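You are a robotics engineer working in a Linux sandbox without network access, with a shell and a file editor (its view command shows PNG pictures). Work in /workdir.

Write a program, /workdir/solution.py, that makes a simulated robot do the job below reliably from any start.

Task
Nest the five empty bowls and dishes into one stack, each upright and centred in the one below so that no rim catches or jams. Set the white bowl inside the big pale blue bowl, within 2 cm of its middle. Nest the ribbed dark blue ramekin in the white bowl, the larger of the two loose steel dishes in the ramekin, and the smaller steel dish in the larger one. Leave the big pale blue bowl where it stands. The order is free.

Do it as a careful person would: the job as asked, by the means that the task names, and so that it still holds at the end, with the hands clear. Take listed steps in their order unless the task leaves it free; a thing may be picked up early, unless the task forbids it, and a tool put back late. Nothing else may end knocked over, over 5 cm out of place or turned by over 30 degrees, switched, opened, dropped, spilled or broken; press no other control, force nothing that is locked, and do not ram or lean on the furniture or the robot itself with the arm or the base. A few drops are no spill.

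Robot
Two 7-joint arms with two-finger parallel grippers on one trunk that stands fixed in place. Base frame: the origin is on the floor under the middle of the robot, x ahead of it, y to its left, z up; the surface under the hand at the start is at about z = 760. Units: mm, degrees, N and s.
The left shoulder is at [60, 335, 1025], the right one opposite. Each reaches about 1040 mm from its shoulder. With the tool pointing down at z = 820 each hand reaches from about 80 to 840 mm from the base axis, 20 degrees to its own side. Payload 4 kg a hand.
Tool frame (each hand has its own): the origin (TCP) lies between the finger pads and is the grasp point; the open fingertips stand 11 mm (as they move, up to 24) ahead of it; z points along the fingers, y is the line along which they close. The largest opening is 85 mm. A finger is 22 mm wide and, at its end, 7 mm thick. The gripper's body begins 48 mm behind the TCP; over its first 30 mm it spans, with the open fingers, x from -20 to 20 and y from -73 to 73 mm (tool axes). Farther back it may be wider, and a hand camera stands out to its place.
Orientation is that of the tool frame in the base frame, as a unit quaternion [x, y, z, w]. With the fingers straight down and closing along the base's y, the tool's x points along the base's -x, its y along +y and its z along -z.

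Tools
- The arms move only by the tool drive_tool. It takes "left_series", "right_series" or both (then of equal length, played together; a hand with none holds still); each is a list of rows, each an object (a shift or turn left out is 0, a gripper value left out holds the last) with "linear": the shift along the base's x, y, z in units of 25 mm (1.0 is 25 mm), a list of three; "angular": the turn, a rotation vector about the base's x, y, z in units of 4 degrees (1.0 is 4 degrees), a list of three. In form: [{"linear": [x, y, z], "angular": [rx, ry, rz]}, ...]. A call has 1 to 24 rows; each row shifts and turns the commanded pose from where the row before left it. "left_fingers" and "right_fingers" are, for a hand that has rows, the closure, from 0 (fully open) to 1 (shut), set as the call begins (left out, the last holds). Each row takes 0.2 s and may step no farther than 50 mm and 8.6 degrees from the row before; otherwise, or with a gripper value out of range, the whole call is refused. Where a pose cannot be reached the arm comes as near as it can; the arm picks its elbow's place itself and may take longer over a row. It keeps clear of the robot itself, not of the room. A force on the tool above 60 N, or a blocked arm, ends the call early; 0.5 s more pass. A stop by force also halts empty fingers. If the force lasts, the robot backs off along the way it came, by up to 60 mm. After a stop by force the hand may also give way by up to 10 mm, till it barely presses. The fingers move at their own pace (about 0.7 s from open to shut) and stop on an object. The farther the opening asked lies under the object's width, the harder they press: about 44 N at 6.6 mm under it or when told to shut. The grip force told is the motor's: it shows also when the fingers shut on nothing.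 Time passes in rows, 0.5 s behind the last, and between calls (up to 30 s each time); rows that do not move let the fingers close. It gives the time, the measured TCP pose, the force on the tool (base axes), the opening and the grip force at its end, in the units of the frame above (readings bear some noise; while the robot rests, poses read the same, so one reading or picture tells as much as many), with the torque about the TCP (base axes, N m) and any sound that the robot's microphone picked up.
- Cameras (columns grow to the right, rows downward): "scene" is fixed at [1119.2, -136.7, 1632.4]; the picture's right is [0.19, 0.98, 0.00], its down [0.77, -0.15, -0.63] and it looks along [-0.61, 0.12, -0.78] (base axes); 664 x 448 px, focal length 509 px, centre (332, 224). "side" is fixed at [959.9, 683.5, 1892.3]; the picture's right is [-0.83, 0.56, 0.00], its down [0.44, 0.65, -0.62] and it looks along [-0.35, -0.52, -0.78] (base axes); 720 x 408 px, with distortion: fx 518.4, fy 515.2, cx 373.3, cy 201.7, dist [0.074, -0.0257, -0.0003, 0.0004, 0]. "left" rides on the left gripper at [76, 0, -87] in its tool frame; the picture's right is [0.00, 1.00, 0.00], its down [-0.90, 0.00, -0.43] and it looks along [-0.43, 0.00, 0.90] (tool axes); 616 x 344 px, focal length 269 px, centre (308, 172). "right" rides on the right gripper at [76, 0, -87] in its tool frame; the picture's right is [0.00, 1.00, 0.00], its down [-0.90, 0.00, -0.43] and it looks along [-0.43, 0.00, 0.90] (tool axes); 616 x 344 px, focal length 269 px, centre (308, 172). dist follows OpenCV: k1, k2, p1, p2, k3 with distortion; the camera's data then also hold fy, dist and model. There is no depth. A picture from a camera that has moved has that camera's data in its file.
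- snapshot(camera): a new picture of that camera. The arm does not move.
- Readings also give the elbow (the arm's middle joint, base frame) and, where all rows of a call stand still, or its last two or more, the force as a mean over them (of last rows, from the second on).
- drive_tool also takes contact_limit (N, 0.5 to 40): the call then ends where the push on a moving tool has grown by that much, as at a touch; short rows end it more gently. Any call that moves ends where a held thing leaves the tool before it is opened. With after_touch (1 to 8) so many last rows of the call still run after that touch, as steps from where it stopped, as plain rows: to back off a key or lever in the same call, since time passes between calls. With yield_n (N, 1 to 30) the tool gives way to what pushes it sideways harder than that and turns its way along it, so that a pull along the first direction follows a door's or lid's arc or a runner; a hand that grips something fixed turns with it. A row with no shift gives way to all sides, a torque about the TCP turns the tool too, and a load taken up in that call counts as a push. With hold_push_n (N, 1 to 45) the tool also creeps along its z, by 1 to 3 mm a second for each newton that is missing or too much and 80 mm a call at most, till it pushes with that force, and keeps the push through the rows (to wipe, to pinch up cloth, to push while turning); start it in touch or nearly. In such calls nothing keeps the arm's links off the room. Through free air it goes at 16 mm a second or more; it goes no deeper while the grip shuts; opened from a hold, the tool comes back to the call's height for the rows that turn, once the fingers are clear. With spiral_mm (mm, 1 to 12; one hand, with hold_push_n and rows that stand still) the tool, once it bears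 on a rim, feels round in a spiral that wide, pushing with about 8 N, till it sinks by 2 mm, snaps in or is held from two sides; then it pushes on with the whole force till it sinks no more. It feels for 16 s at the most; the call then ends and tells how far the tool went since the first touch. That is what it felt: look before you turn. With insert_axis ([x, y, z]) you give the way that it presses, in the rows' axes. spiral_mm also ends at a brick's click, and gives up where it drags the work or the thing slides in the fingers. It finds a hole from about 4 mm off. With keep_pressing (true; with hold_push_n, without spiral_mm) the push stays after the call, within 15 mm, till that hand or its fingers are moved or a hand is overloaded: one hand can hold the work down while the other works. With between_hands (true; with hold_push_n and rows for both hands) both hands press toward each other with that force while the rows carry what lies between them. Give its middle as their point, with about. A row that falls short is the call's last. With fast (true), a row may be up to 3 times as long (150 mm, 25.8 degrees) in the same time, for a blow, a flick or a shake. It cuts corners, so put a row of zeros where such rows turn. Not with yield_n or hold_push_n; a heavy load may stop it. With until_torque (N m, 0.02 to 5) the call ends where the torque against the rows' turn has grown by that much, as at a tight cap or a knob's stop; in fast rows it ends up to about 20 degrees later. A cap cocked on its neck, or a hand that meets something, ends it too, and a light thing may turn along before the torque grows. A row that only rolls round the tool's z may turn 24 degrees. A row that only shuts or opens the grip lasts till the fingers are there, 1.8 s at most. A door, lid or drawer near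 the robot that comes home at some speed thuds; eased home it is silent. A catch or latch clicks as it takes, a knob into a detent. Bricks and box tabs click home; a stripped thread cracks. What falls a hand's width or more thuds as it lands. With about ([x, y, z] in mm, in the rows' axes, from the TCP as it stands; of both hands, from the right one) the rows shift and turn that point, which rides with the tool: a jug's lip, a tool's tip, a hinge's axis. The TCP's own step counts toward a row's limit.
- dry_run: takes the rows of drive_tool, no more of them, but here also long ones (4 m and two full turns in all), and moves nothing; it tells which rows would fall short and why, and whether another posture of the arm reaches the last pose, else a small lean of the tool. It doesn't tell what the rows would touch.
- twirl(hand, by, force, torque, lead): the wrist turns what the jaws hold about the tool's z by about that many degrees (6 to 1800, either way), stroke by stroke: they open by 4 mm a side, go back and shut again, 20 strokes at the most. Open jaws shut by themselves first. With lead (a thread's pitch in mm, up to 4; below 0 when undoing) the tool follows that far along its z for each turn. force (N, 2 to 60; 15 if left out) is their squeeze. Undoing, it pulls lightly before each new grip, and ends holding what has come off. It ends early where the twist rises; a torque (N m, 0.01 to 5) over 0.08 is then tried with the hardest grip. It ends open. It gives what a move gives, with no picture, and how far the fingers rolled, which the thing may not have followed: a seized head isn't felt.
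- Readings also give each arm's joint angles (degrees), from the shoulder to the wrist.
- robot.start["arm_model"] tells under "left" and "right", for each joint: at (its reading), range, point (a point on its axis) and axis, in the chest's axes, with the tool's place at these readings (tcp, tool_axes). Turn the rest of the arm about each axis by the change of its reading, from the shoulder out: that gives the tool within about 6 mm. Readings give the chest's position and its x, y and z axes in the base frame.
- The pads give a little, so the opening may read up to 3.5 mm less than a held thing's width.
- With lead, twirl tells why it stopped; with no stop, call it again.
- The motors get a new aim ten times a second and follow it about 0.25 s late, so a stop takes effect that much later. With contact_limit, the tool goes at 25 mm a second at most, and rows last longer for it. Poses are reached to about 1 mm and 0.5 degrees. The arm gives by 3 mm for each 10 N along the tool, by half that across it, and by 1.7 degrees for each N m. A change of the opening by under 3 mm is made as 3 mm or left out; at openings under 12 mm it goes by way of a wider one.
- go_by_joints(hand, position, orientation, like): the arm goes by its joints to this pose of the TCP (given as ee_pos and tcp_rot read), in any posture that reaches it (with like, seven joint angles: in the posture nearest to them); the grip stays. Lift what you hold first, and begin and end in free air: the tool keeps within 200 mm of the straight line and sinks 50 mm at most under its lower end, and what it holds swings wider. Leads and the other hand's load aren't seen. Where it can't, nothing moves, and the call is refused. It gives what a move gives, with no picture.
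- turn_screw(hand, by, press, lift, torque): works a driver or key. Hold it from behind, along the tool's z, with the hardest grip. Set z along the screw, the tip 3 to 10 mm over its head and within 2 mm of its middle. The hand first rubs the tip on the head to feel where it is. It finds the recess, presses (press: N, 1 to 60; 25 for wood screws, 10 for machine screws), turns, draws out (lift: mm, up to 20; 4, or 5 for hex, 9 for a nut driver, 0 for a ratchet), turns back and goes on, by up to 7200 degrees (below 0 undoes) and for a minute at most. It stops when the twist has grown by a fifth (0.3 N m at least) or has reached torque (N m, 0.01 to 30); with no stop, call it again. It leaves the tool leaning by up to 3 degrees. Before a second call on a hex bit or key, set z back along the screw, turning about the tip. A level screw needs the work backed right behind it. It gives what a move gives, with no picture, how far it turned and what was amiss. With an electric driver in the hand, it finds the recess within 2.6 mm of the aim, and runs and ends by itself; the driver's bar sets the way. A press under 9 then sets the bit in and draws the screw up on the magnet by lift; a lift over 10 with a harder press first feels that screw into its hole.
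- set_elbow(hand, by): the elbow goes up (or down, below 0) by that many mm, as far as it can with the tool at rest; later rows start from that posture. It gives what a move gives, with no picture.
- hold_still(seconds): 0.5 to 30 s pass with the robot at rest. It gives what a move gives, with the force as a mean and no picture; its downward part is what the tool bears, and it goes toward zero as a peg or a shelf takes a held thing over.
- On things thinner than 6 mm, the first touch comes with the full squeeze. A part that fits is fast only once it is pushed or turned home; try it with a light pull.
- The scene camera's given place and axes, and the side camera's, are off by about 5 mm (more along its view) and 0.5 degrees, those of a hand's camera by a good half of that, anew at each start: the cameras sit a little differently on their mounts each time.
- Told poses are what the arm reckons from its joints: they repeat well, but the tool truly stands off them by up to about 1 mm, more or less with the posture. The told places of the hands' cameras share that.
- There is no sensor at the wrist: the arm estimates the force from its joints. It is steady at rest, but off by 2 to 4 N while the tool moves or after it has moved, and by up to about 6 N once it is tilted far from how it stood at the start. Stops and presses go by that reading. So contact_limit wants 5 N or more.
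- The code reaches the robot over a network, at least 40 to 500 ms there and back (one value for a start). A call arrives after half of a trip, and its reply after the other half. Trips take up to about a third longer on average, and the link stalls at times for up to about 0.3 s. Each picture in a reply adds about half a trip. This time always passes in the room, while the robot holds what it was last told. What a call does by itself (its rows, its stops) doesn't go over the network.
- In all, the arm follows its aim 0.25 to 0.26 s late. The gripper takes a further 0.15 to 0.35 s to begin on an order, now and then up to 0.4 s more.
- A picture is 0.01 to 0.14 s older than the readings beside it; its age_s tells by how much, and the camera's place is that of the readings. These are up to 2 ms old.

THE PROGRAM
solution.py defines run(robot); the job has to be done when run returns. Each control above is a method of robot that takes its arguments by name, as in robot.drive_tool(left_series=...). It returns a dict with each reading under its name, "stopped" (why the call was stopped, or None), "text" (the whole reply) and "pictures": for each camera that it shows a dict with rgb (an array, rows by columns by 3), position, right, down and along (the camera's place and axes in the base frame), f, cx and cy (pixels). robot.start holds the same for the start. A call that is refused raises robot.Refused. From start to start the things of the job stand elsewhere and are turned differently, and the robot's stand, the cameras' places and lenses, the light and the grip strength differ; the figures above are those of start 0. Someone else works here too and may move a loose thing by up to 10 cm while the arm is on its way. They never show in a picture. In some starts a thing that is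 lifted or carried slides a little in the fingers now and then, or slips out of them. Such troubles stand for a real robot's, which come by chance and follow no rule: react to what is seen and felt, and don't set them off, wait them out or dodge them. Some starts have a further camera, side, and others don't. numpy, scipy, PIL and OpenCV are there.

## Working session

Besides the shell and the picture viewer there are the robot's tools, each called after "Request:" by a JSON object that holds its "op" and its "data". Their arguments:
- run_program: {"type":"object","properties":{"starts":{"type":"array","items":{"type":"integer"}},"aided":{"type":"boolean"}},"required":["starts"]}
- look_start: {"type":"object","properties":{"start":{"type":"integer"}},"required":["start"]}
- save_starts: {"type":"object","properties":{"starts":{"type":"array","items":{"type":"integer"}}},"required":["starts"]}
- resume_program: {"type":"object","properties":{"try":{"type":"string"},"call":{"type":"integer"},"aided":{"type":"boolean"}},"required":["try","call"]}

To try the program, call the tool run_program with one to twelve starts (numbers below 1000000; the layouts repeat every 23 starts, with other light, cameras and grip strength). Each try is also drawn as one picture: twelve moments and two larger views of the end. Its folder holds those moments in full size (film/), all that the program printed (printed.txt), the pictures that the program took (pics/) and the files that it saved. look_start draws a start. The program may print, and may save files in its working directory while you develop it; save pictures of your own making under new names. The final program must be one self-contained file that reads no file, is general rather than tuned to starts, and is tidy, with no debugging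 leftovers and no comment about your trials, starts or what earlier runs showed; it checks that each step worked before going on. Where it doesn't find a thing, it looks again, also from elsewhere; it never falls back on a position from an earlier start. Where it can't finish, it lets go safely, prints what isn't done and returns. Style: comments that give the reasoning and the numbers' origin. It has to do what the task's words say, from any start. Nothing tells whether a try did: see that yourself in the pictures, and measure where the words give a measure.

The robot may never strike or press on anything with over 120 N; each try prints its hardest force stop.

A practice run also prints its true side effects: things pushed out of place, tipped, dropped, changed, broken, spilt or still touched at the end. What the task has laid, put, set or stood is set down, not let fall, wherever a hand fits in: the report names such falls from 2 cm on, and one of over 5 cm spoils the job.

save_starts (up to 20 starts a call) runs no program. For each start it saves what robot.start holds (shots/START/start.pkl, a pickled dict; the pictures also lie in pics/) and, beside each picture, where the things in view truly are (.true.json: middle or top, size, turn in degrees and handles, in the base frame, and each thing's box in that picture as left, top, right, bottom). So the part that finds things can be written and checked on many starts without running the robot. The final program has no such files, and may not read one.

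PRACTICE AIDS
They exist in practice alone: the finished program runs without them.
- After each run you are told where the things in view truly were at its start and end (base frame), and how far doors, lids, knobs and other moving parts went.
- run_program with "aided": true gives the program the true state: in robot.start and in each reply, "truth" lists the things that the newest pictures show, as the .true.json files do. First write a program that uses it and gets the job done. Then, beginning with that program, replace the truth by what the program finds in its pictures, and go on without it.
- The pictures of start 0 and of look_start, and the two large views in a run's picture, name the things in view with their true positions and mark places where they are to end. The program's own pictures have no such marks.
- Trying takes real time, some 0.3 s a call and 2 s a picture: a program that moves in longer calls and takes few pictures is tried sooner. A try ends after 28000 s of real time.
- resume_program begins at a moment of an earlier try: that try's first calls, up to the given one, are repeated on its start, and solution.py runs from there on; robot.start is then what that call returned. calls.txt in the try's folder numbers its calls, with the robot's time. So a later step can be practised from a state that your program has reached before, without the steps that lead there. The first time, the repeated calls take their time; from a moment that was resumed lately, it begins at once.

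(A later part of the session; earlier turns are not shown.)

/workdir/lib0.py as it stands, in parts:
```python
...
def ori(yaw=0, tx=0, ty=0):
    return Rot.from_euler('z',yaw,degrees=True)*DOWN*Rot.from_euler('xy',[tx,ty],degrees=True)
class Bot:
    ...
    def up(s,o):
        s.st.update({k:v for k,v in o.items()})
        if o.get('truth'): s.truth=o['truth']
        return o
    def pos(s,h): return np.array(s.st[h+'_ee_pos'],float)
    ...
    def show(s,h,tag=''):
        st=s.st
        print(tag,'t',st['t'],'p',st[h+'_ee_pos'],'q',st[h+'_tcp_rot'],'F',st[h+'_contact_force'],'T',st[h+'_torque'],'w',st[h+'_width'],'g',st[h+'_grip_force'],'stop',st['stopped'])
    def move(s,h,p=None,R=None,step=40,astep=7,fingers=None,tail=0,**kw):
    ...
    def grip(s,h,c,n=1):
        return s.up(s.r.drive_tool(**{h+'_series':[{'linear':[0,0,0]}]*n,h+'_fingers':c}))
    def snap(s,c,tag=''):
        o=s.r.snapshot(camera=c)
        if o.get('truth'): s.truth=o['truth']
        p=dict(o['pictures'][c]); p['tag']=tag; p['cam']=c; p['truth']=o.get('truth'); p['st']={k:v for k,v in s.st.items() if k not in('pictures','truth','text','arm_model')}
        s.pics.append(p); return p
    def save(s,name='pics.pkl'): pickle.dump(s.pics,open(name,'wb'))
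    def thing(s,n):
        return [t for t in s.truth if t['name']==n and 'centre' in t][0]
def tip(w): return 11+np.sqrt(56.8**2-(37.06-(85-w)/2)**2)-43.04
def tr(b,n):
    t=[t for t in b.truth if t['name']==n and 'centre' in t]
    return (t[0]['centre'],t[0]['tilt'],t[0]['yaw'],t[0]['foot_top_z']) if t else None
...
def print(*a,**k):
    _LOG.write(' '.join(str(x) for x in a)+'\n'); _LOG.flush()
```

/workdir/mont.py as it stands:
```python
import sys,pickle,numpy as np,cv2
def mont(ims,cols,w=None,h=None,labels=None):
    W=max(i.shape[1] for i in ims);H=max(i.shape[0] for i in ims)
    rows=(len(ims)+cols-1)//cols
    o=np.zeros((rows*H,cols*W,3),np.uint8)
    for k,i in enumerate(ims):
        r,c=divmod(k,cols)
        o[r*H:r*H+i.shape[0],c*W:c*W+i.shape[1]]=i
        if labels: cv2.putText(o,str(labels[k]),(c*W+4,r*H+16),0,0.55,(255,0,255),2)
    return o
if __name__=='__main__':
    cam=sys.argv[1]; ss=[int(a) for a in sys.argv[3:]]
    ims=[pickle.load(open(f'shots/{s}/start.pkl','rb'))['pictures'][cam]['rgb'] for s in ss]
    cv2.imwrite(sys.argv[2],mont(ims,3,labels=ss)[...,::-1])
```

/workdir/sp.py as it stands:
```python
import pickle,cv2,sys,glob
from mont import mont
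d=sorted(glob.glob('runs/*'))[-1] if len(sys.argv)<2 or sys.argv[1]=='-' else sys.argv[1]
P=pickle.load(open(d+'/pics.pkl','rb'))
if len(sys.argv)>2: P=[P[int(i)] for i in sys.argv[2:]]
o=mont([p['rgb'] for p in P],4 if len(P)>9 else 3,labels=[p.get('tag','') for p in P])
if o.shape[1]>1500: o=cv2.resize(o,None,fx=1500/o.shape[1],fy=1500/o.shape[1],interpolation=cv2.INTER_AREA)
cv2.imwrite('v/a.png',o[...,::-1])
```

View /workdir/v/a.png

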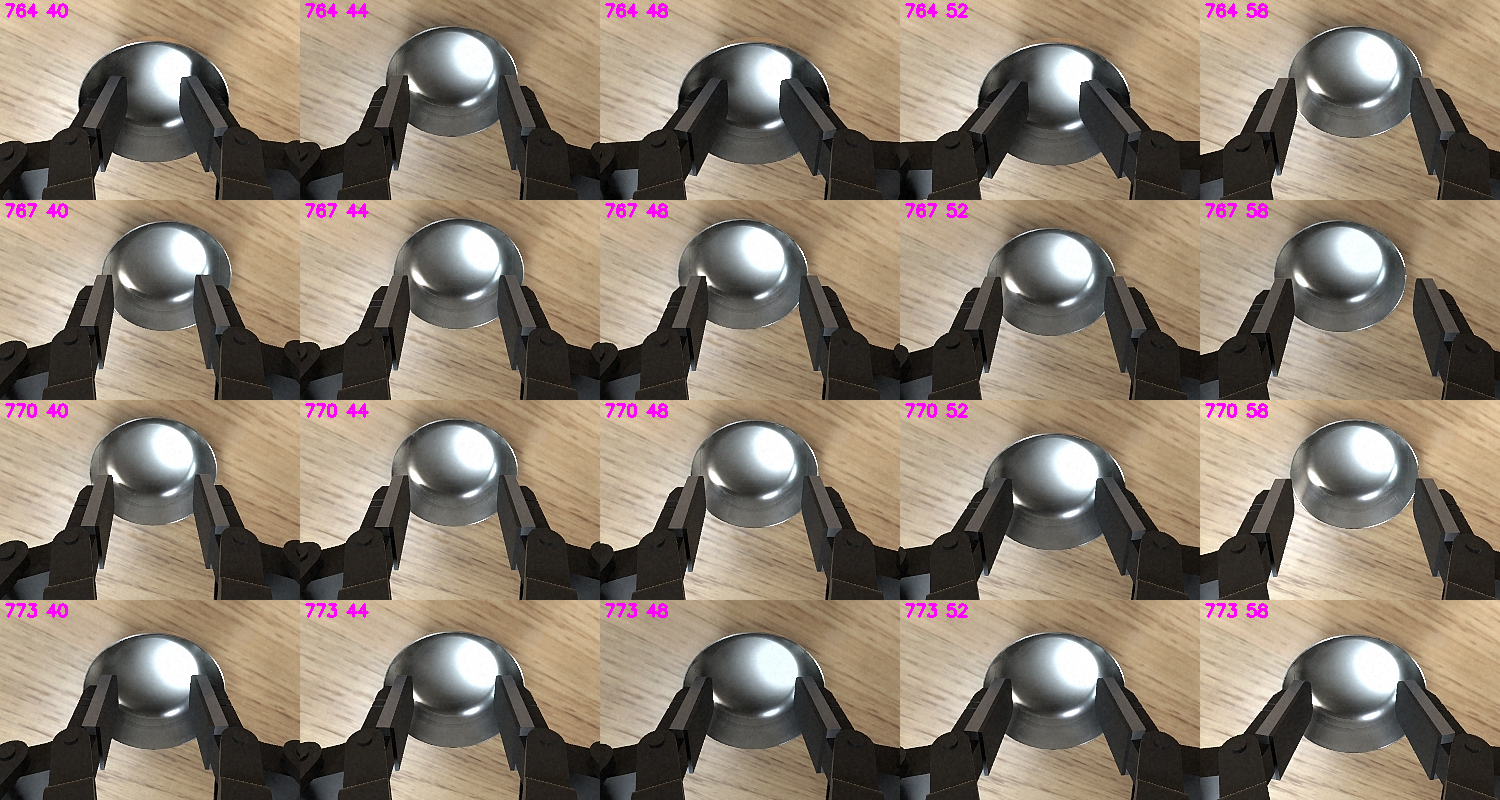

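```bash
cd /workdir; cat > tab2.py <<'E'
import json,glob,pickle,numpy as np
N=['wash bowl','rice bowl','ramekin','weighing dish','small weighing dish']
def truth(s):
    th={}
    for f in glob.glob(f'shots/{s}/pics/*.true.json'):
        for t in json.load(open(f))['things']:
            if 'centre' in t: th[t['name']]=t['centre']
            elif 'top' in t: th.setdefault(t['name'],[*t['top'][:2],788])
    return th
if __name__=='__main__':
  for s in range(23):
    th=truth(s); st=pickle.load(open(f'shots/{s}/start.pkl','rb'))
    o=f'{s:2d} '
    for n in N:
        c=np.array(th[n]); o+='%4d,%4d L%4d R%4d |'%(c[0],c[1],np.hypot(c[0]-60,c[1]-335),np.hypot(c[0]-60,c[1]+335))
    gap=min(np.hypot(*(np.array(th[a])-th[b])[:2])-r1-r2 for a,r1 in zip(N,(78,52,45,34,28)) for b,r2 in zip(N,(78,52,45,34,28)) if a<b)
    print(o,'gap %d'%gap, int(st['left_joint angles'][6]), int(st['right_joint angles'][6]), [th[n][2] for n in N]==[788,783,783,771,768])
E
python3 tab2.py
cat > e4.py <<'E'
def run(robot):
    b=Bot(robot)
    for h,n,rad,top,cases in (('left','rice bowl',50,806,[(10,16),(15,16),(20,16),(25,16),(20,11),(20,21),(25,21)]),('right','ramekin',41,806,[(0,10),(0,15),(0,20),(0,26),(-5,18),(5,18),(10,18)])):
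        yaw=60 if h=='left' else -60
        b.snap('scene'); c=np.array(b.thing(n)['centre'])
        b.move(h,[c[0],c[1],900],ori(yaw),fingers=1-26/85)
        for lean,dep in cases:
            c=np.array(b.thing(n)['centre'])
            out=ori(yaw).apply([0,1,0])
            R=ori(yaw,lean,0)
            z=R.apply([0,0,1])
            assert lean*(z@out)<=0
            rim=np.array([c[0],c[1],top])+out*rad
            p=rim+z*(dep-24.5)
            b.move(h,p-z*40,R); b.move(h,p,R,step=10); b.show(h,'at')
            b.grip(h,1,4); b.show(h,'shut')
            b.snap(h,f'{lean} {dep} shut'); t0=tr(b,n); b.pics.pop()
            b.move(h,p+[0,0,25],R,step=10); b.show(h,'up')
            b.snap(h,f'{lean} {dep}'); t=tr(b,n)
            d=t[0]-b.pos(h)
            print('==',n,lean,dep,t0,t,'radial',round(d@out,1),'z',round(d[2],1))
            b.move(h,p+[0,0,2],R,step=10)
            b.grip(h,1-26/85,3)
            b.move(h,p-z*40,R); b.snap(h); b.pics.pop()
        b.move(h,[500,330 if h=='left' else -330,1000],ori(yaw))
    # finger profile seen by the other hand
    b.move('right',[560,-60,950],ori(-90),fingers=0.5)
    b.move('left',[560,10,1030],ori(0))
    b.move('left',[560,60,1000],Rot.from_euler('z',90,degrees=True)*ori(0,0,0))
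    b.move('right',[560,-200,950],ori(-90))
    b.move('left',[560,0,950],ori(180))
    b.move('left',[560,-30,930],ori(270))
    b.move('left',[560,-90,930],ori(270,0,-55)); b.snap('left','finger'); b.show('left'); b.show('right')
    b.save()
E
cat lib0.py e4.py > solution.py; python3 -c "
from lib0 import *
import sys
sys.stdout.write(str((ori(0,20,0).apply([0,0,1]), ori(0).apply([0,1,0]))))"
```

```text
 0  573, -69 L 652 R 577 | 545, 153 L 518 R 688 | 593,-398 L 906 R 536 | 684, 335 L 624 R 915 | 682,-241 L 847 R 629 | gap 93 150 146 True
 1  623, -52 L 683 R 630 | 664, 110 L 644 R 750 | 630,-434 L 957 R 578 | 643, 433 L 591 R 964 | 720,-212 L 857 R 671 | gap 37 142 140 True
 2  560, -24 L 615 R 588 | 629, 165 L 593 R 757 | 568,-421 L 910 R 515 | 726, 358 L 666 R 961 | 671,-314 L 891 R 611 | gap 71 142 143 True
 3  650,   0 L 678 R 678 | 593, 166 L 559 R 731 | 700,-281 L 888 R 642 | 680, 303 L 620 R 889 | 545,-145 L 682 R 520 | gap 45 138 142 True
 4  566,  19 L 596 R 617 | 607, 198 L 563 R 763 | 611,-172 L 748 R 574 | 698, 335 L 638 R 925 | 682,-337 L 915 R 622 | gap 53 143 143 True
 5  632, -49 L 688 R 639 | 571, 207 L 526 R 744 | 658,-222 L 817 R 608 | 676, 386 L 618 R 948 | 616,-387 L 911 R 558 | gap 51 155 143 True
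 6  595, 117 L 577 R 700 | 552, 338 L 492 R 833 | 578,-402 L 900 R 522 | 732, 367 L 672 R 971 | 660,-236 L 828 R 608 | gap 95 159 143 True
 7  596, -36 L 651 R 613 | 660, 217 L 611 R 815 | 596,-496 L 988 R 559 | 809, 255 L 753 R 953 | 720,-200 L 849 R 673 | gap 67 154 139 True
 8  534,-106 L 647 R 526 | 572, 321 L 512 R 832 | 489,-380 L 833 R 431 | 705, 420 L 650 R 993 | 670,-200 L 811 R 624 | gap 59 155 139 True
 9  605,-115 L 706 R 587 | 606, 117 L 587 R 708 | 707,-265 L 882 R 650 | 575, 257 L 520 R 784 | 574,-424 L 916 R 521 | gap 57 151 139 True
10  563,-134 L 687 R 541 | 610, 172 L 573 R 748 | 630,-406 L 934 R 574 | 607, 342 L 547 R 870 | 619,-287 L 836 R 561 | gap 46 152 138 True
11  563, -65 L 642 R 570 | 567, 121 L 550 R 681 | 712,-371 L 961 R 652 | 729, 233 L 676 R 877 | 579,-281 L 805 R 521 | gap 56 145 147 True
12  621,  -6 L 656 R 650 | 583, 353 L 523 R 864 | 694,-337 L 923 R 634 | 664, 154 L 630 R 777 | 667,-162 L 784 R 631 | gap 53 152 147 True
13  649,  36 L 660 R 696 | 598, 233 L 547 R 782 | 571,-421 L 912 R 518 | 531, 378 L 472 R 854 | 695,-179 L 816 R 653 | gap 73 138 143 True
14  610,  26 L 630 R 657 | 510, 367 L 451 R 833 | 548,-206 L 728 R 504 | 609, 205 L 564 R 770 | 673,-199 L 812 R 627 | gap 52 -156 140 True
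15  674, -49 L 724 R 677 | 688, 293 L 629 R 888 | 596,-317 L 844 R 536 | 748, 155 L 711 R 844 | 732,-348 L 958 R 672 | gap 64 144 142 True
16  536, -93 L 640 R 533 | 553, 101 L 545 R 658 | 545,-516 L 979 R 517 | 664, 267 L 607 R 852 | 522,-328 L 808 R 462 | gap 64 142 -153 True
17  598, -31 L 650 R 617 | 555, 229 L 506 R 750 | 544,-294 L 793 R 485 | 582, 416 L 528 R 914 | 673,-371 L 934 R 614 | gap 77 152 146 True
18  541, -56 L 619 R 556 | 491, 198 L 452 R 685 | 477,-426 L 867 R 426 | 632, 320 L 572 R 869 | 536,-290 L 785 R 478 | gap 75 146 141 True
19  609,  22 L 631 R 654 | 684, 235 L 631 R 845 | 593,-157 L 725 R 561 | 714, 423 L 659 R1001 | 721,-313 L 925 R 661 | gap 56 146 138 True
20  608, -27 L 656 R 628 | 553, 170 L 519 R 705 | 595,-243 L 787 R 542 | 633, 290 L 574 R 847 | 710,-274 L 890 R 652 | gap 46 156 139 True
21  664, 131 L 637 R 762 | 708, 428 L 654 R1001 | 740,-330 L 951 R 680 | 932, 254 L 875 R1052 | 618,-254 L 811 R 563 | gap 70 -130 148 True
22  650,   0 L 678 R 678 | 599, 154 L 568 R 727 | 603,-304 L 838 R 543 | 573, 343 L 513 R 850 | 607,-152 L 732 R 576 | gap 32 138 145 True
(array([ 0.        , -0.34202014, -0.93969262]), array([0., 1., 0.]))
```

```bash
cd /workdir; python3 - <<'E'
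s=open('e4.py').read()
i=s.index("    # finger profile")
s=s[:i]+'''    b.save()
    b.move('right',[560,-300,1000],ori(-150),fingers=0.5)
    b.move('right',[560,-300,1000],ori(-270))
    b.move('right',[560,-150,905],ori(-270))
    b.move('left',[560,200,1000],ori(180))
    b.move('left',[560,100,1000],ori(270),fingers=0)
    b.move('left',[560,-40,940],ori(270,0,-50))
    b.move('left',[560,-100,940],ori(270,0,-50)); b.snap('left','finger'); b.show('left'); b.show('right')
    b.save()
'''
open('e4.py','w').write(s)
E
cat lib0.py e4.py > solution.py
```

```text
(no output)
```

Request:
{"op": "run_program", "data": {"starts": [0], "aided": true}}

```text
start 0: the program ran to its end; ended at 175 s after 154 calls; force stops 0; side effects: none; picture: runs/006_start0/film.png
truly, at the start (base frame, mm): rice bowl middle [545.0, 153.0, 783.0], turned -11.0 degrees; wash bowl top [573.0, -69.0, 767.0], turned 153.0 degrees; ramekin middle [593.0, -398.0, 783.0], turned -64.0 degrees; weighing dish middle [684.0, 335.0, 771.0], turned -124.0 degrees; small weighing dish middle [682.0, -241.0, 768.0], turned -134.0 degrees; wash bowl middle [573.0, -69.0, 788.0], turned 153.0 degrees; tester slider middle [794.0, -387.0, 777.0], slid to 0.0 (shut 0.0, open 20.0)
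truly, at the end (base frame, mm): rice bowl middle [543.0, 148.0, 783.0], turned -18.0 degrees; wash bowl top [573.0, -69.0, 767.0], turned 153.0 degrees; ramekin middle [597.0, -385.0, 783.0], turned -69.0 degrees; weighing dish middle [684.0, 335.0, 771.0], turned -124.0 degrees; small weighing dish middle [682.0, -241.0, 768.0], turned -134.0 degrees; wash bowl middle [573.0, -69.0, 788.0], turned 153.0 degrees; tare key middle [831.0, -70.0, 782.0], slid to -0.0 (shut 0.0, open 1.0); mode key middle [838.0, -70.0, 782.0], slid to -0.0 (shut 0.0, open 1.0); power key middle [844.0, -70.0, 782.0], slid to -0.0 (shut 0.0, open 1.0); calibration weight middle [896.0, -179.0, 795.0], turned -74.0 degrees; tester slider middle [794.0, -387.0, 777.0], slid to 0.0 (shut 0.0, open 20.0); pocket scale middle [880.0, -50.0, 773.0], turned -90.0 degrees; battery tester middle [816.0, -420.0, 770.0], turned -90.0 degrees; woven mat middle [930.0, -70.0, 761.0], its own corners [[765.0, 160.0, 761.0], [765.0, -300.0, 761.0], [1095.0, -300.0, 761.0], [1095.0, 160.0, 761.0]], 100% lying open
truly, parts that move: tester slider slides from 0 (shut) to 20 (open) mm: 0 at the start, 0 to 0 on the way, 0 at the end; left work table drawer slides from 0 (shut) to 661 (open) mm: 0 at the start, 0 to 0 on the way, 0 at the end; right work table drawer slides from 0 (shut) to 661 (open) mm: 0 at the start, 0 to 0 on the way, 0 at the end; case hook turns from 0 (shut) to 70 (open) degrees: 0 at the start, 0 to 0 on the way, 0 at the end; weight case lid turns from 0 (shut) to 92 (open) degrees: -0 at the start, -0 to -0 on the way, -0 at the end; tare key slides from 0 (shut) to 1 (open) mm: -0 at the start, -0 to -0 on the way, -0 at the end; mode key slides from 0 (shut) to 1 (open) mm: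 -0 at the start, -0 to -0 on the way, -0 at the end; power key slides from 0 (shut) to 1 (open) mm: -0 at the start, -0 to -0 on the way, -0 at the end
```

```bash
cd /workdir; d=$(ls -d runs/* | tail -1); grep -v "^at" $d/log.txt | sed 's/q \[[^]]*\]//' | cut -c1-190 ; python3 sp.py
```

```text
shut t 7.8 p [503.4, 178.2, 817.3]  F [2.6, -0.8, 4.2] T [-0.15, -0.32, 0.06] w 6.1 g 43.0 stop None
up t 9.2 p [497.3, 179.8, 835.8]  F [0.8, -1.2, -2.2] T [0.31, 0.29, -0.08] w 5.5 g 42.5 stop None
== rice bowl 10 16 ([546.0, 153.0, 784.0], 3, -12.0, [758.0, 811.0]) ([538.0, 155.0, 799.0], 8, -12.0, [767.0, 831.0]) radial -47.6 z -36.8
shut t 18.7 p [496.1, 181.5, 814.4]  F [-0.6, 0.4, 3.7] T [-0.05, -0.16, 0.15] w 5.5 g 42.1 stop None
up t 20.1 p [495.5, 181.5, 838.9]  F [0.0, 0.6, -2.0] T [0.03, 0.08, -0.09] w 5.5 g 42.8 stop None
== rice bowl 15 16 ([540.0, 155.0, 783.0], 0, -13.0, [760.0, 807.0]) ([539.0, 155.0, 806.0], 2, -13.0, [781.0, 832.0]) radial -50.9 z -32.9
shut t 28.5 p [492.8, 182.2, 812.9]  F [-0.5, -1.3, 0.8] T [0.33, 0.0, 0.24] w 5.1 g 42.3 stop None
up t 29.9 p [493.1, 181.5, 839.4]  F [1.4, -0.3, -1.4] T [0.35, 0.32, -0.02] w 5.1 g 41.5 stop None
== rice bowl 20 16 ([538.0, 154.0, 785.0], 3, -14.0, [759.0, 810.0]) ([539.0, 154.0, 812.0], 3, -14.0, [785.0, 838.0]) radial -53.5 z -27.4
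shut t 38.6 p [492.9, 182.4, 813.4]  F [1.0, -0.1, 1.6] T [0.0, 0.34, 0.14] w 5.1 g 41.8 stop None
up t 40.0 p [492.6, 181.7, 839.4]  F [-0.1, -0.6, -0.7] T [0.24, 0.16, 0.04] w 5.1 g 42.0 stop None
== rice bowl 25 16 ([541.0, 153.0, 789.0], 8, -14.0, [758.0, 821.0]) ([540.0, 153.0, 815.0], 8, -14.0, [783.0, 847.0]) radial -55.4 z -24.4
shut t 48.6 p [494.4, 180.3, 818.3]  F [0.0, 0.3, 0.8] T [0.09, 0.24, 0.19] w 4.8 g 41.3 stop None
up t 50.0 p [493.2, 180.7, 844.6]  F [0.4, 0.4, -1.0] T [0.15, 0.14, 0.03] w 4.8 g 40.8 stop None
== rice bowl 20 11 ([541.0, 152.0, 784.0], 1, -16.0, [759.0, 808.0]) ([540.0, 152.0, 811.0], 2, -16.0, [786.0, 836.0]) radial -54.9 z -33.6
shut t 58.5 p [496.6, 177.6, 808.5]  F [1.2, 0.3, 0.4] T [-0.04, 0.33, 0.15] w 4.8 g 41.4 stop None
up t 59.9 p [497.2, 177.5, 835.2]  F [-0.3, -0.2, -1.2] T [0.15, 0.06, 0.02] w 4.8 g 41.5 stop None
== rice bowl 20 21 ([541.0, 151.0, 784.0], 2, -16.0, [759.0, 809.0]) ([542.0, 151.0, 811.0], 2, -17.0, [786.0, 837.0]) radial -52.0 z -24.2
shut t 68.6 p [495.4, 176.5, 809.2]  F [0.8, -0.5, 0.9] T [0.24, 0.28, 0.25] w 4.8 g 41.5 stop None
up t 70.1 p [495.5, 177.4, 834.8]  F [0.9, -0.2, -1.3] T [0.21, 0.33, -0.03] w 4.8 g 41.2 stop None
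== rice bowl 25 21 ([541.0, 149.0, 788.0], 6, -18.0, [759.0, 818.0]) ([542.0, 150.0, 815.0], 7, -17.0, [785.0, 845.0]) radial -54.0 z -19.8
shut t 83.6 p [627.8, -377.8, 820.9]  F [0.1, -1.1, 2.9] T [-0.27, 0.34, -0.06] w 6.5 g 43.1 stop None
up t 85.2 p [629.0, -377.6, 845.4]  F [0.2, 1.2, -1.7] T [-0.26, 0.21, -0.1] w 0.0 g 35.5 stop stopped in row 3 (right hand): the held thing left the tool; the commanded pose is now the meas
== ramekin 0 10 ([592.0, -398.0, 783.0], 0, -65.0, [760.0, 806.0]) ([592.0, -395.0, 783.0], 0, -63.0, [760.0, 806.0]) radial -40.7 z -62.4
shut t 94.0 p [627.6, -375.3, 816.9]  F [-1.3, -0.6, 2.8] T [-0.48, 0.48, 0.05] w 6.8 g 43.6 stop None
up t 95.5 p [627.4, -372.7, 838.7]  F [0.2, 1.3, -3.6] T [-0.38, 0.05, -0.14] w 6.5 g 42.9 stop None
== ramekin 0 15 ([592.0, -396.0, 784.0], 1, -66.0, [760.0, 807.0]) ([592.0, -392.0, 804.0], 4, -66.0, [778.0, 830.0]) radial -40.3 z -34.7
shut t 104.3 p [627.9, -374.0, 812.1]  F [0.0, -0.2, 3.4] T [-0.48, 0.61, 0.01] w 6.8 g 44.5 stop None
up t 105.8 p [628.6, -372.4, 834.1]  F [-0.2, 0.5, -1.5] T [-0.2, 0.11, -0.14] w 0.0 g 35.7 stop stopped in row 3 (right hand): the held thing left the tool; the commanded pose is now the me
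== ramekin 0 20 ([592.0, -394.0, 784.0], 1, -66.0, [760.0, 808.0]) ([592.0, -391.0, 783.0], 0, -66.0, [760.0, 806.0]) radial -41.0 z -51.1
shut t 115.5 p [627.3, -372.8, 806.7]  F [1.2, 0.1, 3.0] T [-0.5, 0.5, 0.01] w 6.5 g 43.8 stop None
up t 116.9 p [627.4, -370.3, 827.4]  F [0.8, 1.2, -2.8] T [-0.37, 0.11, -0.13] w 6.5 g 42.9 stop None
== ramekin 0 26 ([592.0, -392.0, 784.0], 2, -67.0, [760.0, 809.0]) ([593.0, -390.0, 804.0], 4, -66.0, [777.0, 830.0]) radial -39.6 z -23.4
shut t 126.2 p [627.0, -371.2, 815.1]  F [-2.1, -0.4, 6.7] T [-0.66, 0.66, 0.0] w 8.0 g 44.1 stop None
up t 127.6 p [628.7, -368.5, 834.6]  F [-0.3, 1.7, -2.9] T [-0.41, -0.05, -0.1] w 6.5 g 43.4 stop None
== ramekin -5 18 ([593.0, -390.0, 785.0], 2, -68.0, [760.0, 810.0]) ([597.0, -386.0, 799.0], 10, -67.0, [768.0, 830.0]) radial -36.2 z -35.6
shut t 137.2 p [634.1, -363.9, 812.0]  F [-0.9, -0.5, 0.5] T [0.05, -0.07, -0.03] w 6.8 g 43.8 stop None
up t 138.7 p [634.1, -365.5, 838.0]  F [-1.5, -0.1, -2.5] T [-0.15, -0.22, 0.02] w 6.8 g 43.7 stop None
== ramekin 5 18 ([597.0, -385.0, 784.0], 1, -68.0, [760.0, 808.0]) ([597.0, -386.0, 810.0], 1, -69.0, [786.0, 834.0]) radial -42.4 z -28.0
shut t 147.2 p [635.2, -364.1, 812.4]  F [-1.6, 1.8, 0.8] T [-0.28, -0.21, -0.03] w 6.8 g 44.5 stop None
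up t 148.6 p [634.3, -363.9, 837.6]  F [-0.2, 0.6, -4.5] T [-0.24, 0.16, -0.11] w 6.8 g 43.8 stop None
== ramekin 10 18 ([596.0, -386.0, 787.0], 6, -69.0, [759.0, 815.0]) ([595.0, -386.0, 812.0], 6, -69.0, [784.0, 841.0]) radial -45.1 z -25.6
 t 174.5 p [560.4, -100.9, 938.8]  F [1.7, -1.4, -0.6] T [0.13, 0.33, 0.02] w 85.1 g 0.0 stop None
 t 174.5 p [560.1, -150.6, 905.2]  F [-0.5, 0.5, -0.1] T [-0.2, 0.17, 0.0] w 43.1 g 0.1 stop None
```

View /workdir/v/a.png

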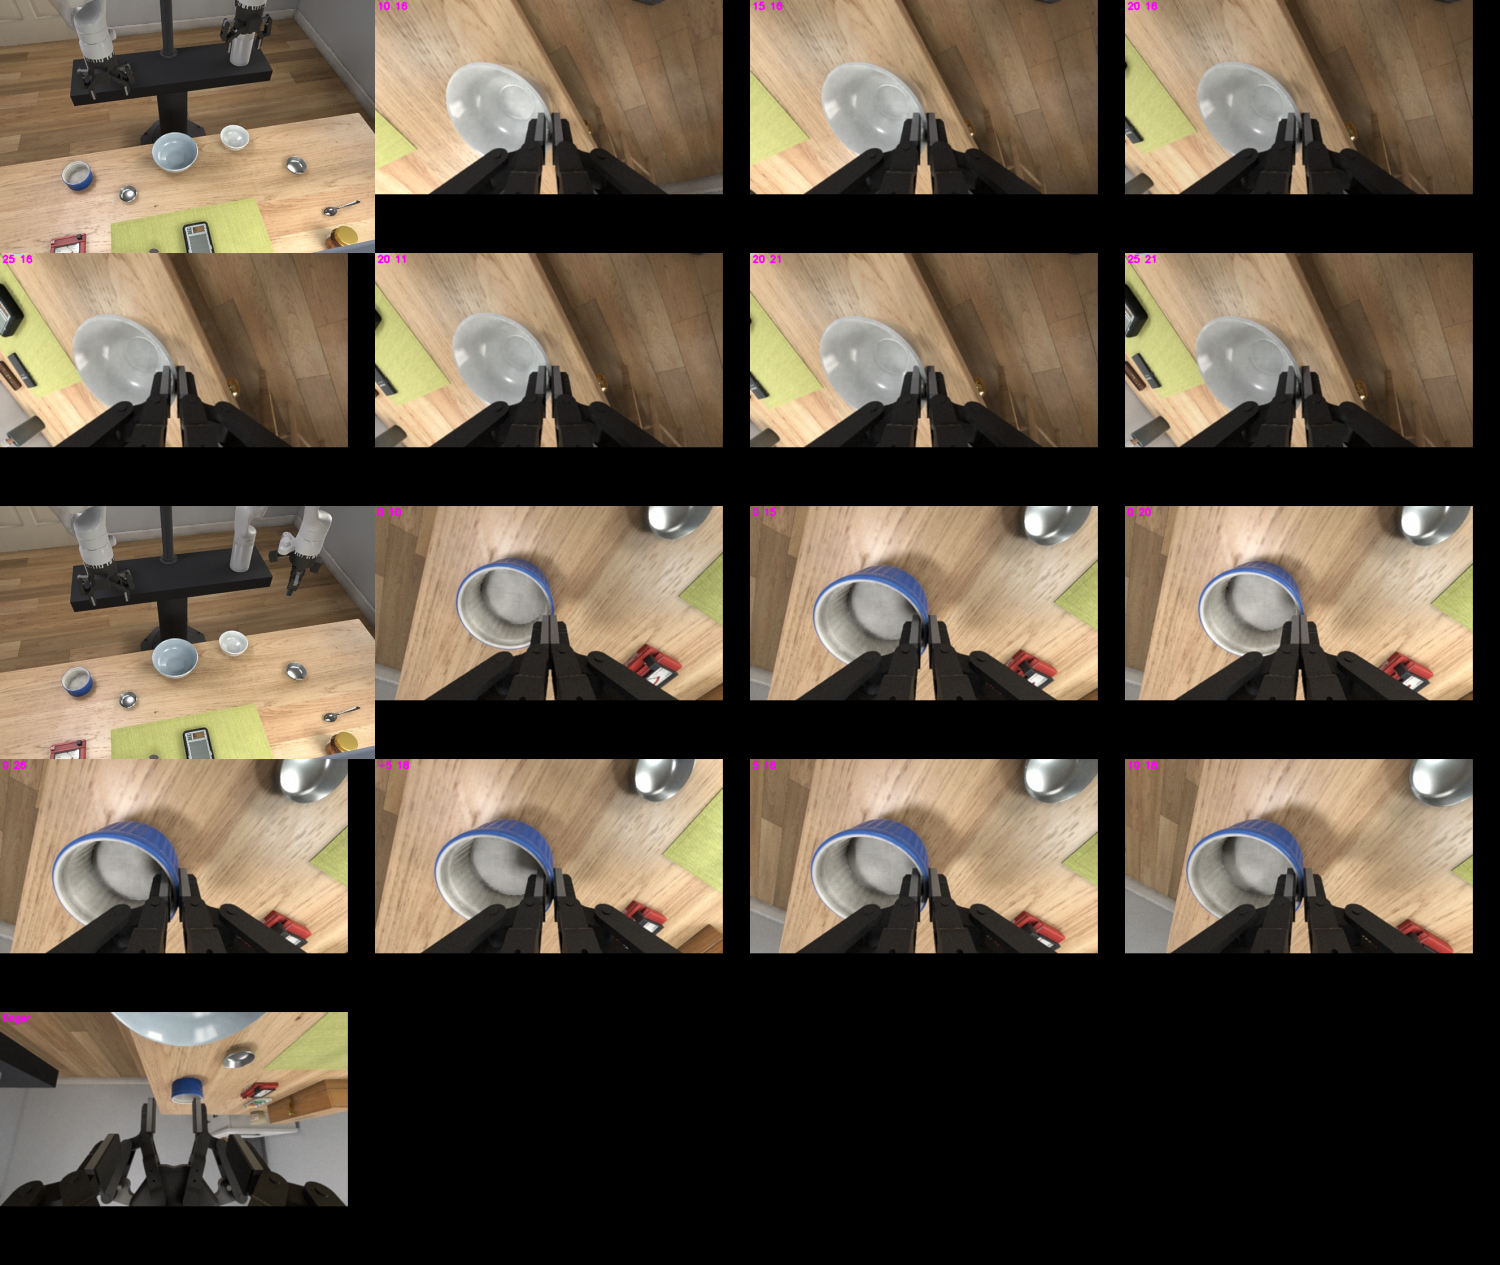

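```bash
cd /workdir; python3 - <<'E'
import pickle,cv2,glob,numpy as np
d=sorted(glob.glob('runs/*'))[-1]
p=pickle.load(open(d+'/pics.pkl','rb'))[-1]
c=np.array(p['st']['right_ee_pos'])
s=7
xs=(np.arange(900)-450)/s; zs=(90-np.arange(860)/s)
X,Z=np.meshgrid(xs,zs)
W=np.stack([c[0]+X,np.full_like(X,c[1]+6),c[2]+Z],-1)-p['position']
u=p['cx']+p['f']*(W@p['right'])/(W@p['along'])-.5; v=p['cy']+p['f']*(W@p['down'])/(W@p['along'])-.5
im=cv2.remap(p['rgb'],u.astype('f'),v.astype('f'),cv2.INTER_CUBIC)
im=((im/255.)**.6*255).astype(np.uint8)
for x in range(-60,61,10):
    for z in range(-30,90,10): cv2.circle(im,(int(450+x*s),int((90-z)*s)),2,(255,0,0) if z else (0,255,0),-1)
cv2.imwrite('v/a.png',im[...,::-1])
E
```

```text
(no output)
```

View /workdir/v/a.png

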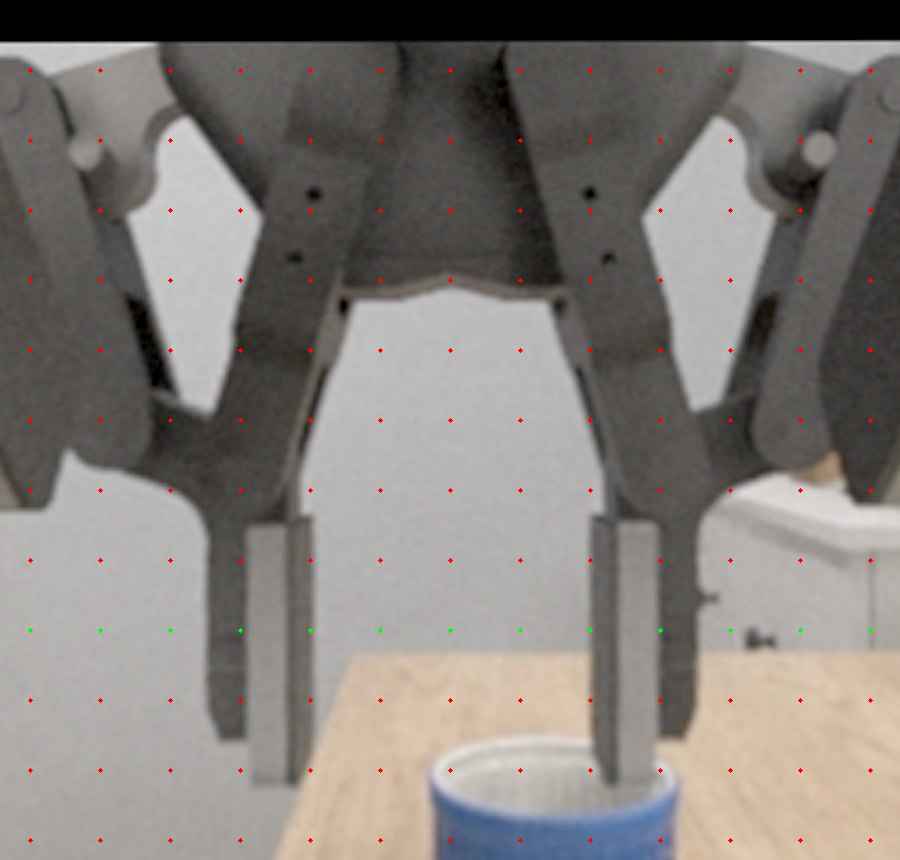

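```bash
cd /workdir; cat > e5.py <<'E'
def run(robot):
    b=Bot(robot)
    h,n='right','ramekin'
    yaw=-60; R=ori(yaw,4); z=R.apply([0,0,1]); out=ori(yaw).apply([0,1,0])
    b.snap('scene'); c=np.array(b.thing(n)['centre'])
    b.move(h,[c[0],c[1],900],ori(yaw),fingers=1-26/85)
    for k in range(6):
        b.snap(h); b.pics.pop(); c=np.array(b.thing(n)['centre'])
        p=np.array([c[0],c[1],806])+out*41.5+z*(18-24.5)
        b.move(h,p-z*40,R); b.snap(h); b.pics.pop(); c2=np.array(b.thing(n)['centre'])
        if np.linalg.norm(c2-c)>3: print('MOVED',c,c2); continue
        b.move(h,p,R,step=10); b.grip(h,1,4)
        for j,d in enumerate(([0,0,10],[0,0,30],[0,0,70],[-40,0,70],[0,0,70],[0,0,10])):
            o=b.move(h,p+d,R,step=15)
            if o['stopped'] or j in(1,4):
                b.snap(h,f'{k} {j}'); t=tr(b,n); print(k,j,'t',b.st['t'],o['stopped'],'w',b.st[h+'_width'],'g',b.st[h+'_grip_force'],t[1:3],np.round(t[0]-b.pos(h),1), b.pos(h)-p)
            if o['stopped']: break
        else: b.move(h,p+[0,0,1],R,step=10)
        b.grip(h,1-26/85,3)
        b.move(h,p-z*70,R)
    b.move(h,[500,-330,1000],ori(yaw))
    h,n='left','weighing dish'; R=ori(40); w0=24
    b.snap('scene'); c=b.thing(n)['centre']
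    b.move(h,[c[0],c[1],880],R,fingers=1-w0/85)
    b.move(h,[c[0],c[1],815],R); b.snap(h); b.pics.pop()
    for dep in (4,5.5,7,8.5,10):
        for w in (48,54):
            c=b.thing(n)['centre']
            b.move(h,[c[0],c[1],815],R)
            b.move(h,[c[0],c[1],781-dep+tip(44)],R,step=10)
            b.grip(h,1-w/85,3); p=b.pos(h); F=b.st[h+'_contact_force']
            o=b.move(h,p+[0,0,25],R,step=10); s1=o['stopped']
            rows=[{'linear':v} for v in ([-1.2,0,0],[1.2,0,0],[0,1.2,0],[0,-1.2,0],[0,0,1.2],[0,0,-1.2])]
            o=b.up(robot.drive_tool(left_series=rows)); p2=b.pos(h)
            b.snap(h,f'{dep} {w}'); t=tr(b,n)
            held=t[3][0]>765
            print(n,dep,w,'true dep',round(781+tip(44)-p[2],1),'Fz',F[2],'held',held,'lag',round(p2[2]-p[2]-(t[3][0]-760),1),'tilt',t[1],'off',np.round(t[0][:2]-p2[:2],1),s1,o['stopped'])
            if held: b.move(h,p+[0,0,1],R,step=10)
            b.grip(h,1-w0/85,3)
            b.move(h,[c[0],c[1],815],R); b.snap(h); b.pics.pop()
    b.save()
E
cat lib0.py e5.py > solution.py
```

```text
(no output)
```

Request:
{"op": "run_program", "data": {"starts": [1,2,3,4], "aided": true}}

```text
start 1: the program ran to its end; ended at 241 s after 200 calls; force stops 0; side effects: none; picture: runs/007_start1/film.png
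truly, at the start (base frame, mm): rice bowl middle [664.0, 110.0, 783.0], turned -166.0 degrees; wash bowl top [623.0, -52.0, 767.0], turned 84.0 degrees; ramekin middle [630.0, -434.0, 783.0], turned -22.0 degrees; weighing dish middle [643.0, 433.0, 771.0], turned 20.0 degrees; small weighing dish middle [720.0, -212.0, 768.0], turned -170.0 degrees; wash bowl middle [623.0, -52.0, 788.0], turned 84.0 degrees
truly, at the end (base frame, mm): rice bowl middle [664.0, 110.0, 783.0], turned -166.0 degrees; wash bowl top [623.0, -52.0, 767.0], turned 84.0 degrees; ramekin middle [632.0, -436.0, 783.0], turned -20.0 degrees; weighing dish middle [649.0, 412.0, 771.0], turned 25.0 degrees; small weighing dish middle [720.0, -212.0, 768.0], turned -170.0 degrees; teaspoon middle [850.0, 420.0, 767.0], turned -82.0 degrees; beaker middle [820.0, 615.0, 795.0], turned -90.0 degrees; lentil jar middle [950.0, 340.0, 803.0], turned -82.0 degrees; lid middle [950.0, 340.0, 842.0], turned -82.0 degrees; water jug middle [970.0, 615.0, 810.0], turned 0.0 degrees; wash bowl middle [623.0, -52.0, 788.0], turned 84.0 degrees; tester slider middle [794.0, -387.0, 777.0], slid to 0.0 (shut 0.0, open 20.0); battery tester middle [816.0, -420.0, 770.0], turned -90.0 degrees
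truly, parts that move: tester slider slides from 0 (shut) to 20 (open) mm: 0 at the start, 0 to 0 on the way, 0 at the end; right work table drawer slides from 0 (shut) to 661 (open) mm: 0 at the start, 0 to 0 on the way, 0 at the end; case hook turns from 0 (shut) to 70 (open) degrees: 0 at the start, 0 to 0 on the way, 0 at the end; weight case lid turns from 0 (shut) to 92 (open) degrees: -0 at the start, -0 to -0 on the way, -0 at the end; tester needle turns from -44 (shut) to 46 (open) degrees: -44 at the start, -44 to -44 on the way, -44 at the end; left work table drawer slides from 0 (shut) to 661 (open) mm: 0 at the start, 0 to 0 on the way, 0 at the end

start 2: the program ran to its end; ended at 208 s after 200 calls; force stops 0; side effects: none; picture: runs/007_start2/film.png
truly, at the start (base frame, mm): rice bowl middle [629.0, 165.0, 783.0], turned 23.0 degrees; wash bowl top [560.0, -24.0, 767.0], turned 176.0 degrees; ramekin middle [568.0, -421.0, 783.0], turned -12.0 degrees; weighing dish middle [726.0, 358.0, 771.0], turned 168.0 degrees; small weighing dish middle [671.0, -314.0, 768.0], turned 177.0 degrees; wash bowl middle [560.0, -24.0, 788.0], turned 176.0 degrees
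truly, at the end (base frame, mm): rice bowl middle [629.0, 165.0, 783.0], turned 23.0 degrees; wash bowl top [560.0, -24.0, 767.0], turned 176.0 degrees; ramekin middle [572.0, -424.0, 783.0], turned -7.0 degrees; weighing dish middle [744.0, 342.0, 771.0], turned 175.0 degrees; small weighing dish middle [671.0, -314.0, 768.0], turned 177.0 degrees; teaspoon middle [850.0, 420.0, 767.0], turned -82.0 degrees; lentil jar middle [950.0, 340.0, 803.0], turned -82.0 degrees; lid middle [950.0, 340.0, 842.0], turned -82.0 degrees; beaker middle [820.0, 615.0, 795.0], turned -90.0 degrees; water jug middle [970.0, 615.0, 810.0], turned 0.0 degrees; tester slider middle [794.0, -387.0, 777.0], slid to 0.0 (shut 0.0, open 20.0); wash bowl middle [560.0, -24.0, 788.0], turned 176.0 degrees; battery tester middle [816.0, -420.0, 770.0], turned -90.0 degrees; scale cover middle [1035.0, 66.0, 766.0], turned -6.0 degrees; pocket scale middle [880.0, -50.0, 773.0], turned -90.0 degrees
truly, parts that move: tester slider slides from 0 (shut) to 20 (open) mm: 0 at the start, 0 to 0 on the way, 0 at the end; right work table drawer slides from 0 (shut) to 661 (open) mm: 0 at the start, 0 to 0 on the way, 0 at the end; case hook turns from 0 (shut) to 70 (open) degrees: 0 at the start, 0 to 0 on the way, 0 at the end; weight case lid turns from 0 (shut) to 92 (open) degrees: -0 at the start, -0 to -0 on the way, -0 at the end; tester needle turns from -44 (shut) to 46 (open) degrees: -44 at the start, -44 to -44 on the way, -44 at the end; left work table drawer slides from 0 (shut) to 661 (open) mm: 0 at the start, 0 to 0 on the way, 0 at the end

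start 3: the program ran to its end; ended at 240 s after 200 calls; force stops 0; side effects: none; picture: runs/007_start3/film.png
truly, at the start (base frame, mm): rice bowl middle [593.0, 166.0, 783.0], turned -153.0 degrees; wash bowl top [650.0, 0.0, 767.0], turned -90.0 degrees; ramekin middle [700.0, -281.0, 783.0], turned 171.0 degrees; weighing dish middle [680.0, 303.0, 771.0], turned 22.0 degrees; small weighing dish middle [545.0, -145.0, 768.0], turned -71.0 degrees; wash bowl middle [650.0, 0.0, 788.0], turned -90.0 degrees
truly, at the end (base frame, mm): rice bowl middle [593.0, 166.0, 783.0], turned -153.0 degrees; wash bowl top [650.0, 0.0, 767.0], turned -90.0 degrees; ramekin middle [701.0, -285.0, 783.0], turned 179.0 degrees; weighing dish middle [673.0, 309.0, 771.0], turned 25.0 degrees; small weighing dish middle [545.0, -145.0, 768.0], turned -71.0 degrees; teaspoon middle [850.0, 470.0, 767.0], turned -82.0 degrees; lentil jar middle [950.0, 390.0, 803.0], turned -82.0 degrees; lid middle [950.0, 390.0, 842.0], turned -82.0 degrees; wash bowl middle [650.0, 0.0, 788.0], turned -90.0 degrees; tare key middle [831.0, -20.0, 782.0], slid to -0.0 (shut 0.0, open 1.0); mode key middle [838.0, -20.0, 782.0], slid to -0.0 (shut 0.0, open 1.0); power key middle [844.0, -20.0, 782.0], slid to -0.0 (shut 0.0, open 1.0); pocket scale middle [880.0, 0.0, 773.0], turned -90.0 degrees; tester slider middle [794.0, -337.0, 777.0], slid to 0.0 (shut 0.0, open 20.0); beaker middle [820.0, 665.0, 795.0], turned -90.0 degrees; battery tester middle [816.0, -370.0, 770.0], turned -90.0 degrees
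truly, parts that move: tester slider slides from 0 (shut) to 20 (open) mm: 0 at the start, 0 to 0 on the way, 0 at the end; right work table drawer slides from 0 (shut) to 661 (open) mm: 0 at the start, 0 to 0 on the way, 0 at the end; tare key slides from 0 (shut) to 1 (open) mm: -0 at the start, -0 to -0 on the way, -0 at the end; mode key slides from 0 (shut) to 1 (open) mm: -0 at the start, -0 to -0 on the way, -0 at the end; power key slides from 0 (shut) to 1 (open) mm: -0 at the start, -0 to -0 on the way, -0 at the end; tester needle turns from -44 (shut) to 46 (open) degrees: -44 at the start, -44 to -44 on the way, -44 at the end; weight case lid turns from 0 (shut) to 92 (open) degrees: -0 at the start, -0 to -0 on the way, -0 at the end; left work table drawer slides from 0 (shut) to 661 (open) mm: 0 at the start, 0 to 0 on the way, 0 at the end

start 4: the program ran to its end; ended at 288 s after 198 calls; force stops 0; side effects: none; picture: runs/007_start4/film.png
truly, at the start (base frame, mm): rice bowl middle [607.0, 198.0, 783.0], turned -140.0 degrees; wash bowl top [566.0, 19.0, 767.0], turned -86.0 degrees; ramekin middle [611.0, -172.0, 783.0], turned 132.0 degrees; weighing dish middle [698.0, 335.0, 771.0], turned -127.0 degrees; small weighing dish middle [682.0, -337.0, 768.0], turned 70.0 degrees; wash bowl middle [566.0, 19.0, 788.0], turned -86.0 degrees
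truly, at the end (base frame, mm): rice bowl middle [607.0, 198.0, 783.0], turned -140.0 degrees; wash bowl top [566.0, 19.0, 767.0], turned -86.0 degrees; ramekin middle [610.0, -171.0, 783.0], turned 132.0 degrees; weighing dish middle [686.0, 347.0, 771.0], turned -125.0 degrees; small weighing dish middle [682.0, -337.0, 768.0], turned 70.0 degrees; teaspoon middle [850.0, 470.0, 767.0], turned -82.0 degrees; lentil jar middle [950.0, 390.0, 803.0], turned -82.0 degrees; lid middle [950.0, 390.0, 842.0], turned -82.0 degrees; beaker middle [820.0, 665.0, 795.0], turned -90.0 degrees; wash bowl middle [566.0, 19.0, 788.0], turned -86.0 degrees; tester slider middle [794.0, -337.0, 777.0], slid to 0.0 (shut 0.0, open 20.0); battery tester middle [816.0, -370.0, 770.0], turned -90.0 degrees; pocket scale middle [880.0, 0.0, 773.0], turned -90.0 degrees; water jug middle [970.0, 665.0, 810.0], turned 0.0 degrees; scale cover middle [1035.0, 116.0, 766.0], turned -6.0 degrees; woven mat middle [930.0, -20.0, 761.0], its own corners [[765.0, 210.0, 761.0], [765.0, -250.0, 761.0], [1095.0, -250.0, 761.0], [1095.0, 210.0, 761.0]], 100% lying open
truly, parts that move: tester slider slides from 0 (shut) to 20 (open) mm: 0 at the start, 0 to 0 on the way, 0 at the end; right work table drawer slides from 0 (shut) to 661 (open) mm: 0 at the start, 0 to 0 on the way, 0 at the end; case hook turns from 0 (shut) to 70 (open) degrees: 0 at the start, 0 to 0 on the way, 0 at the end; left work table drawer slides from 0 (shut) to 661 (open) mm: 0 at the start, 0 to 0 on the way, 0 at the end
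```

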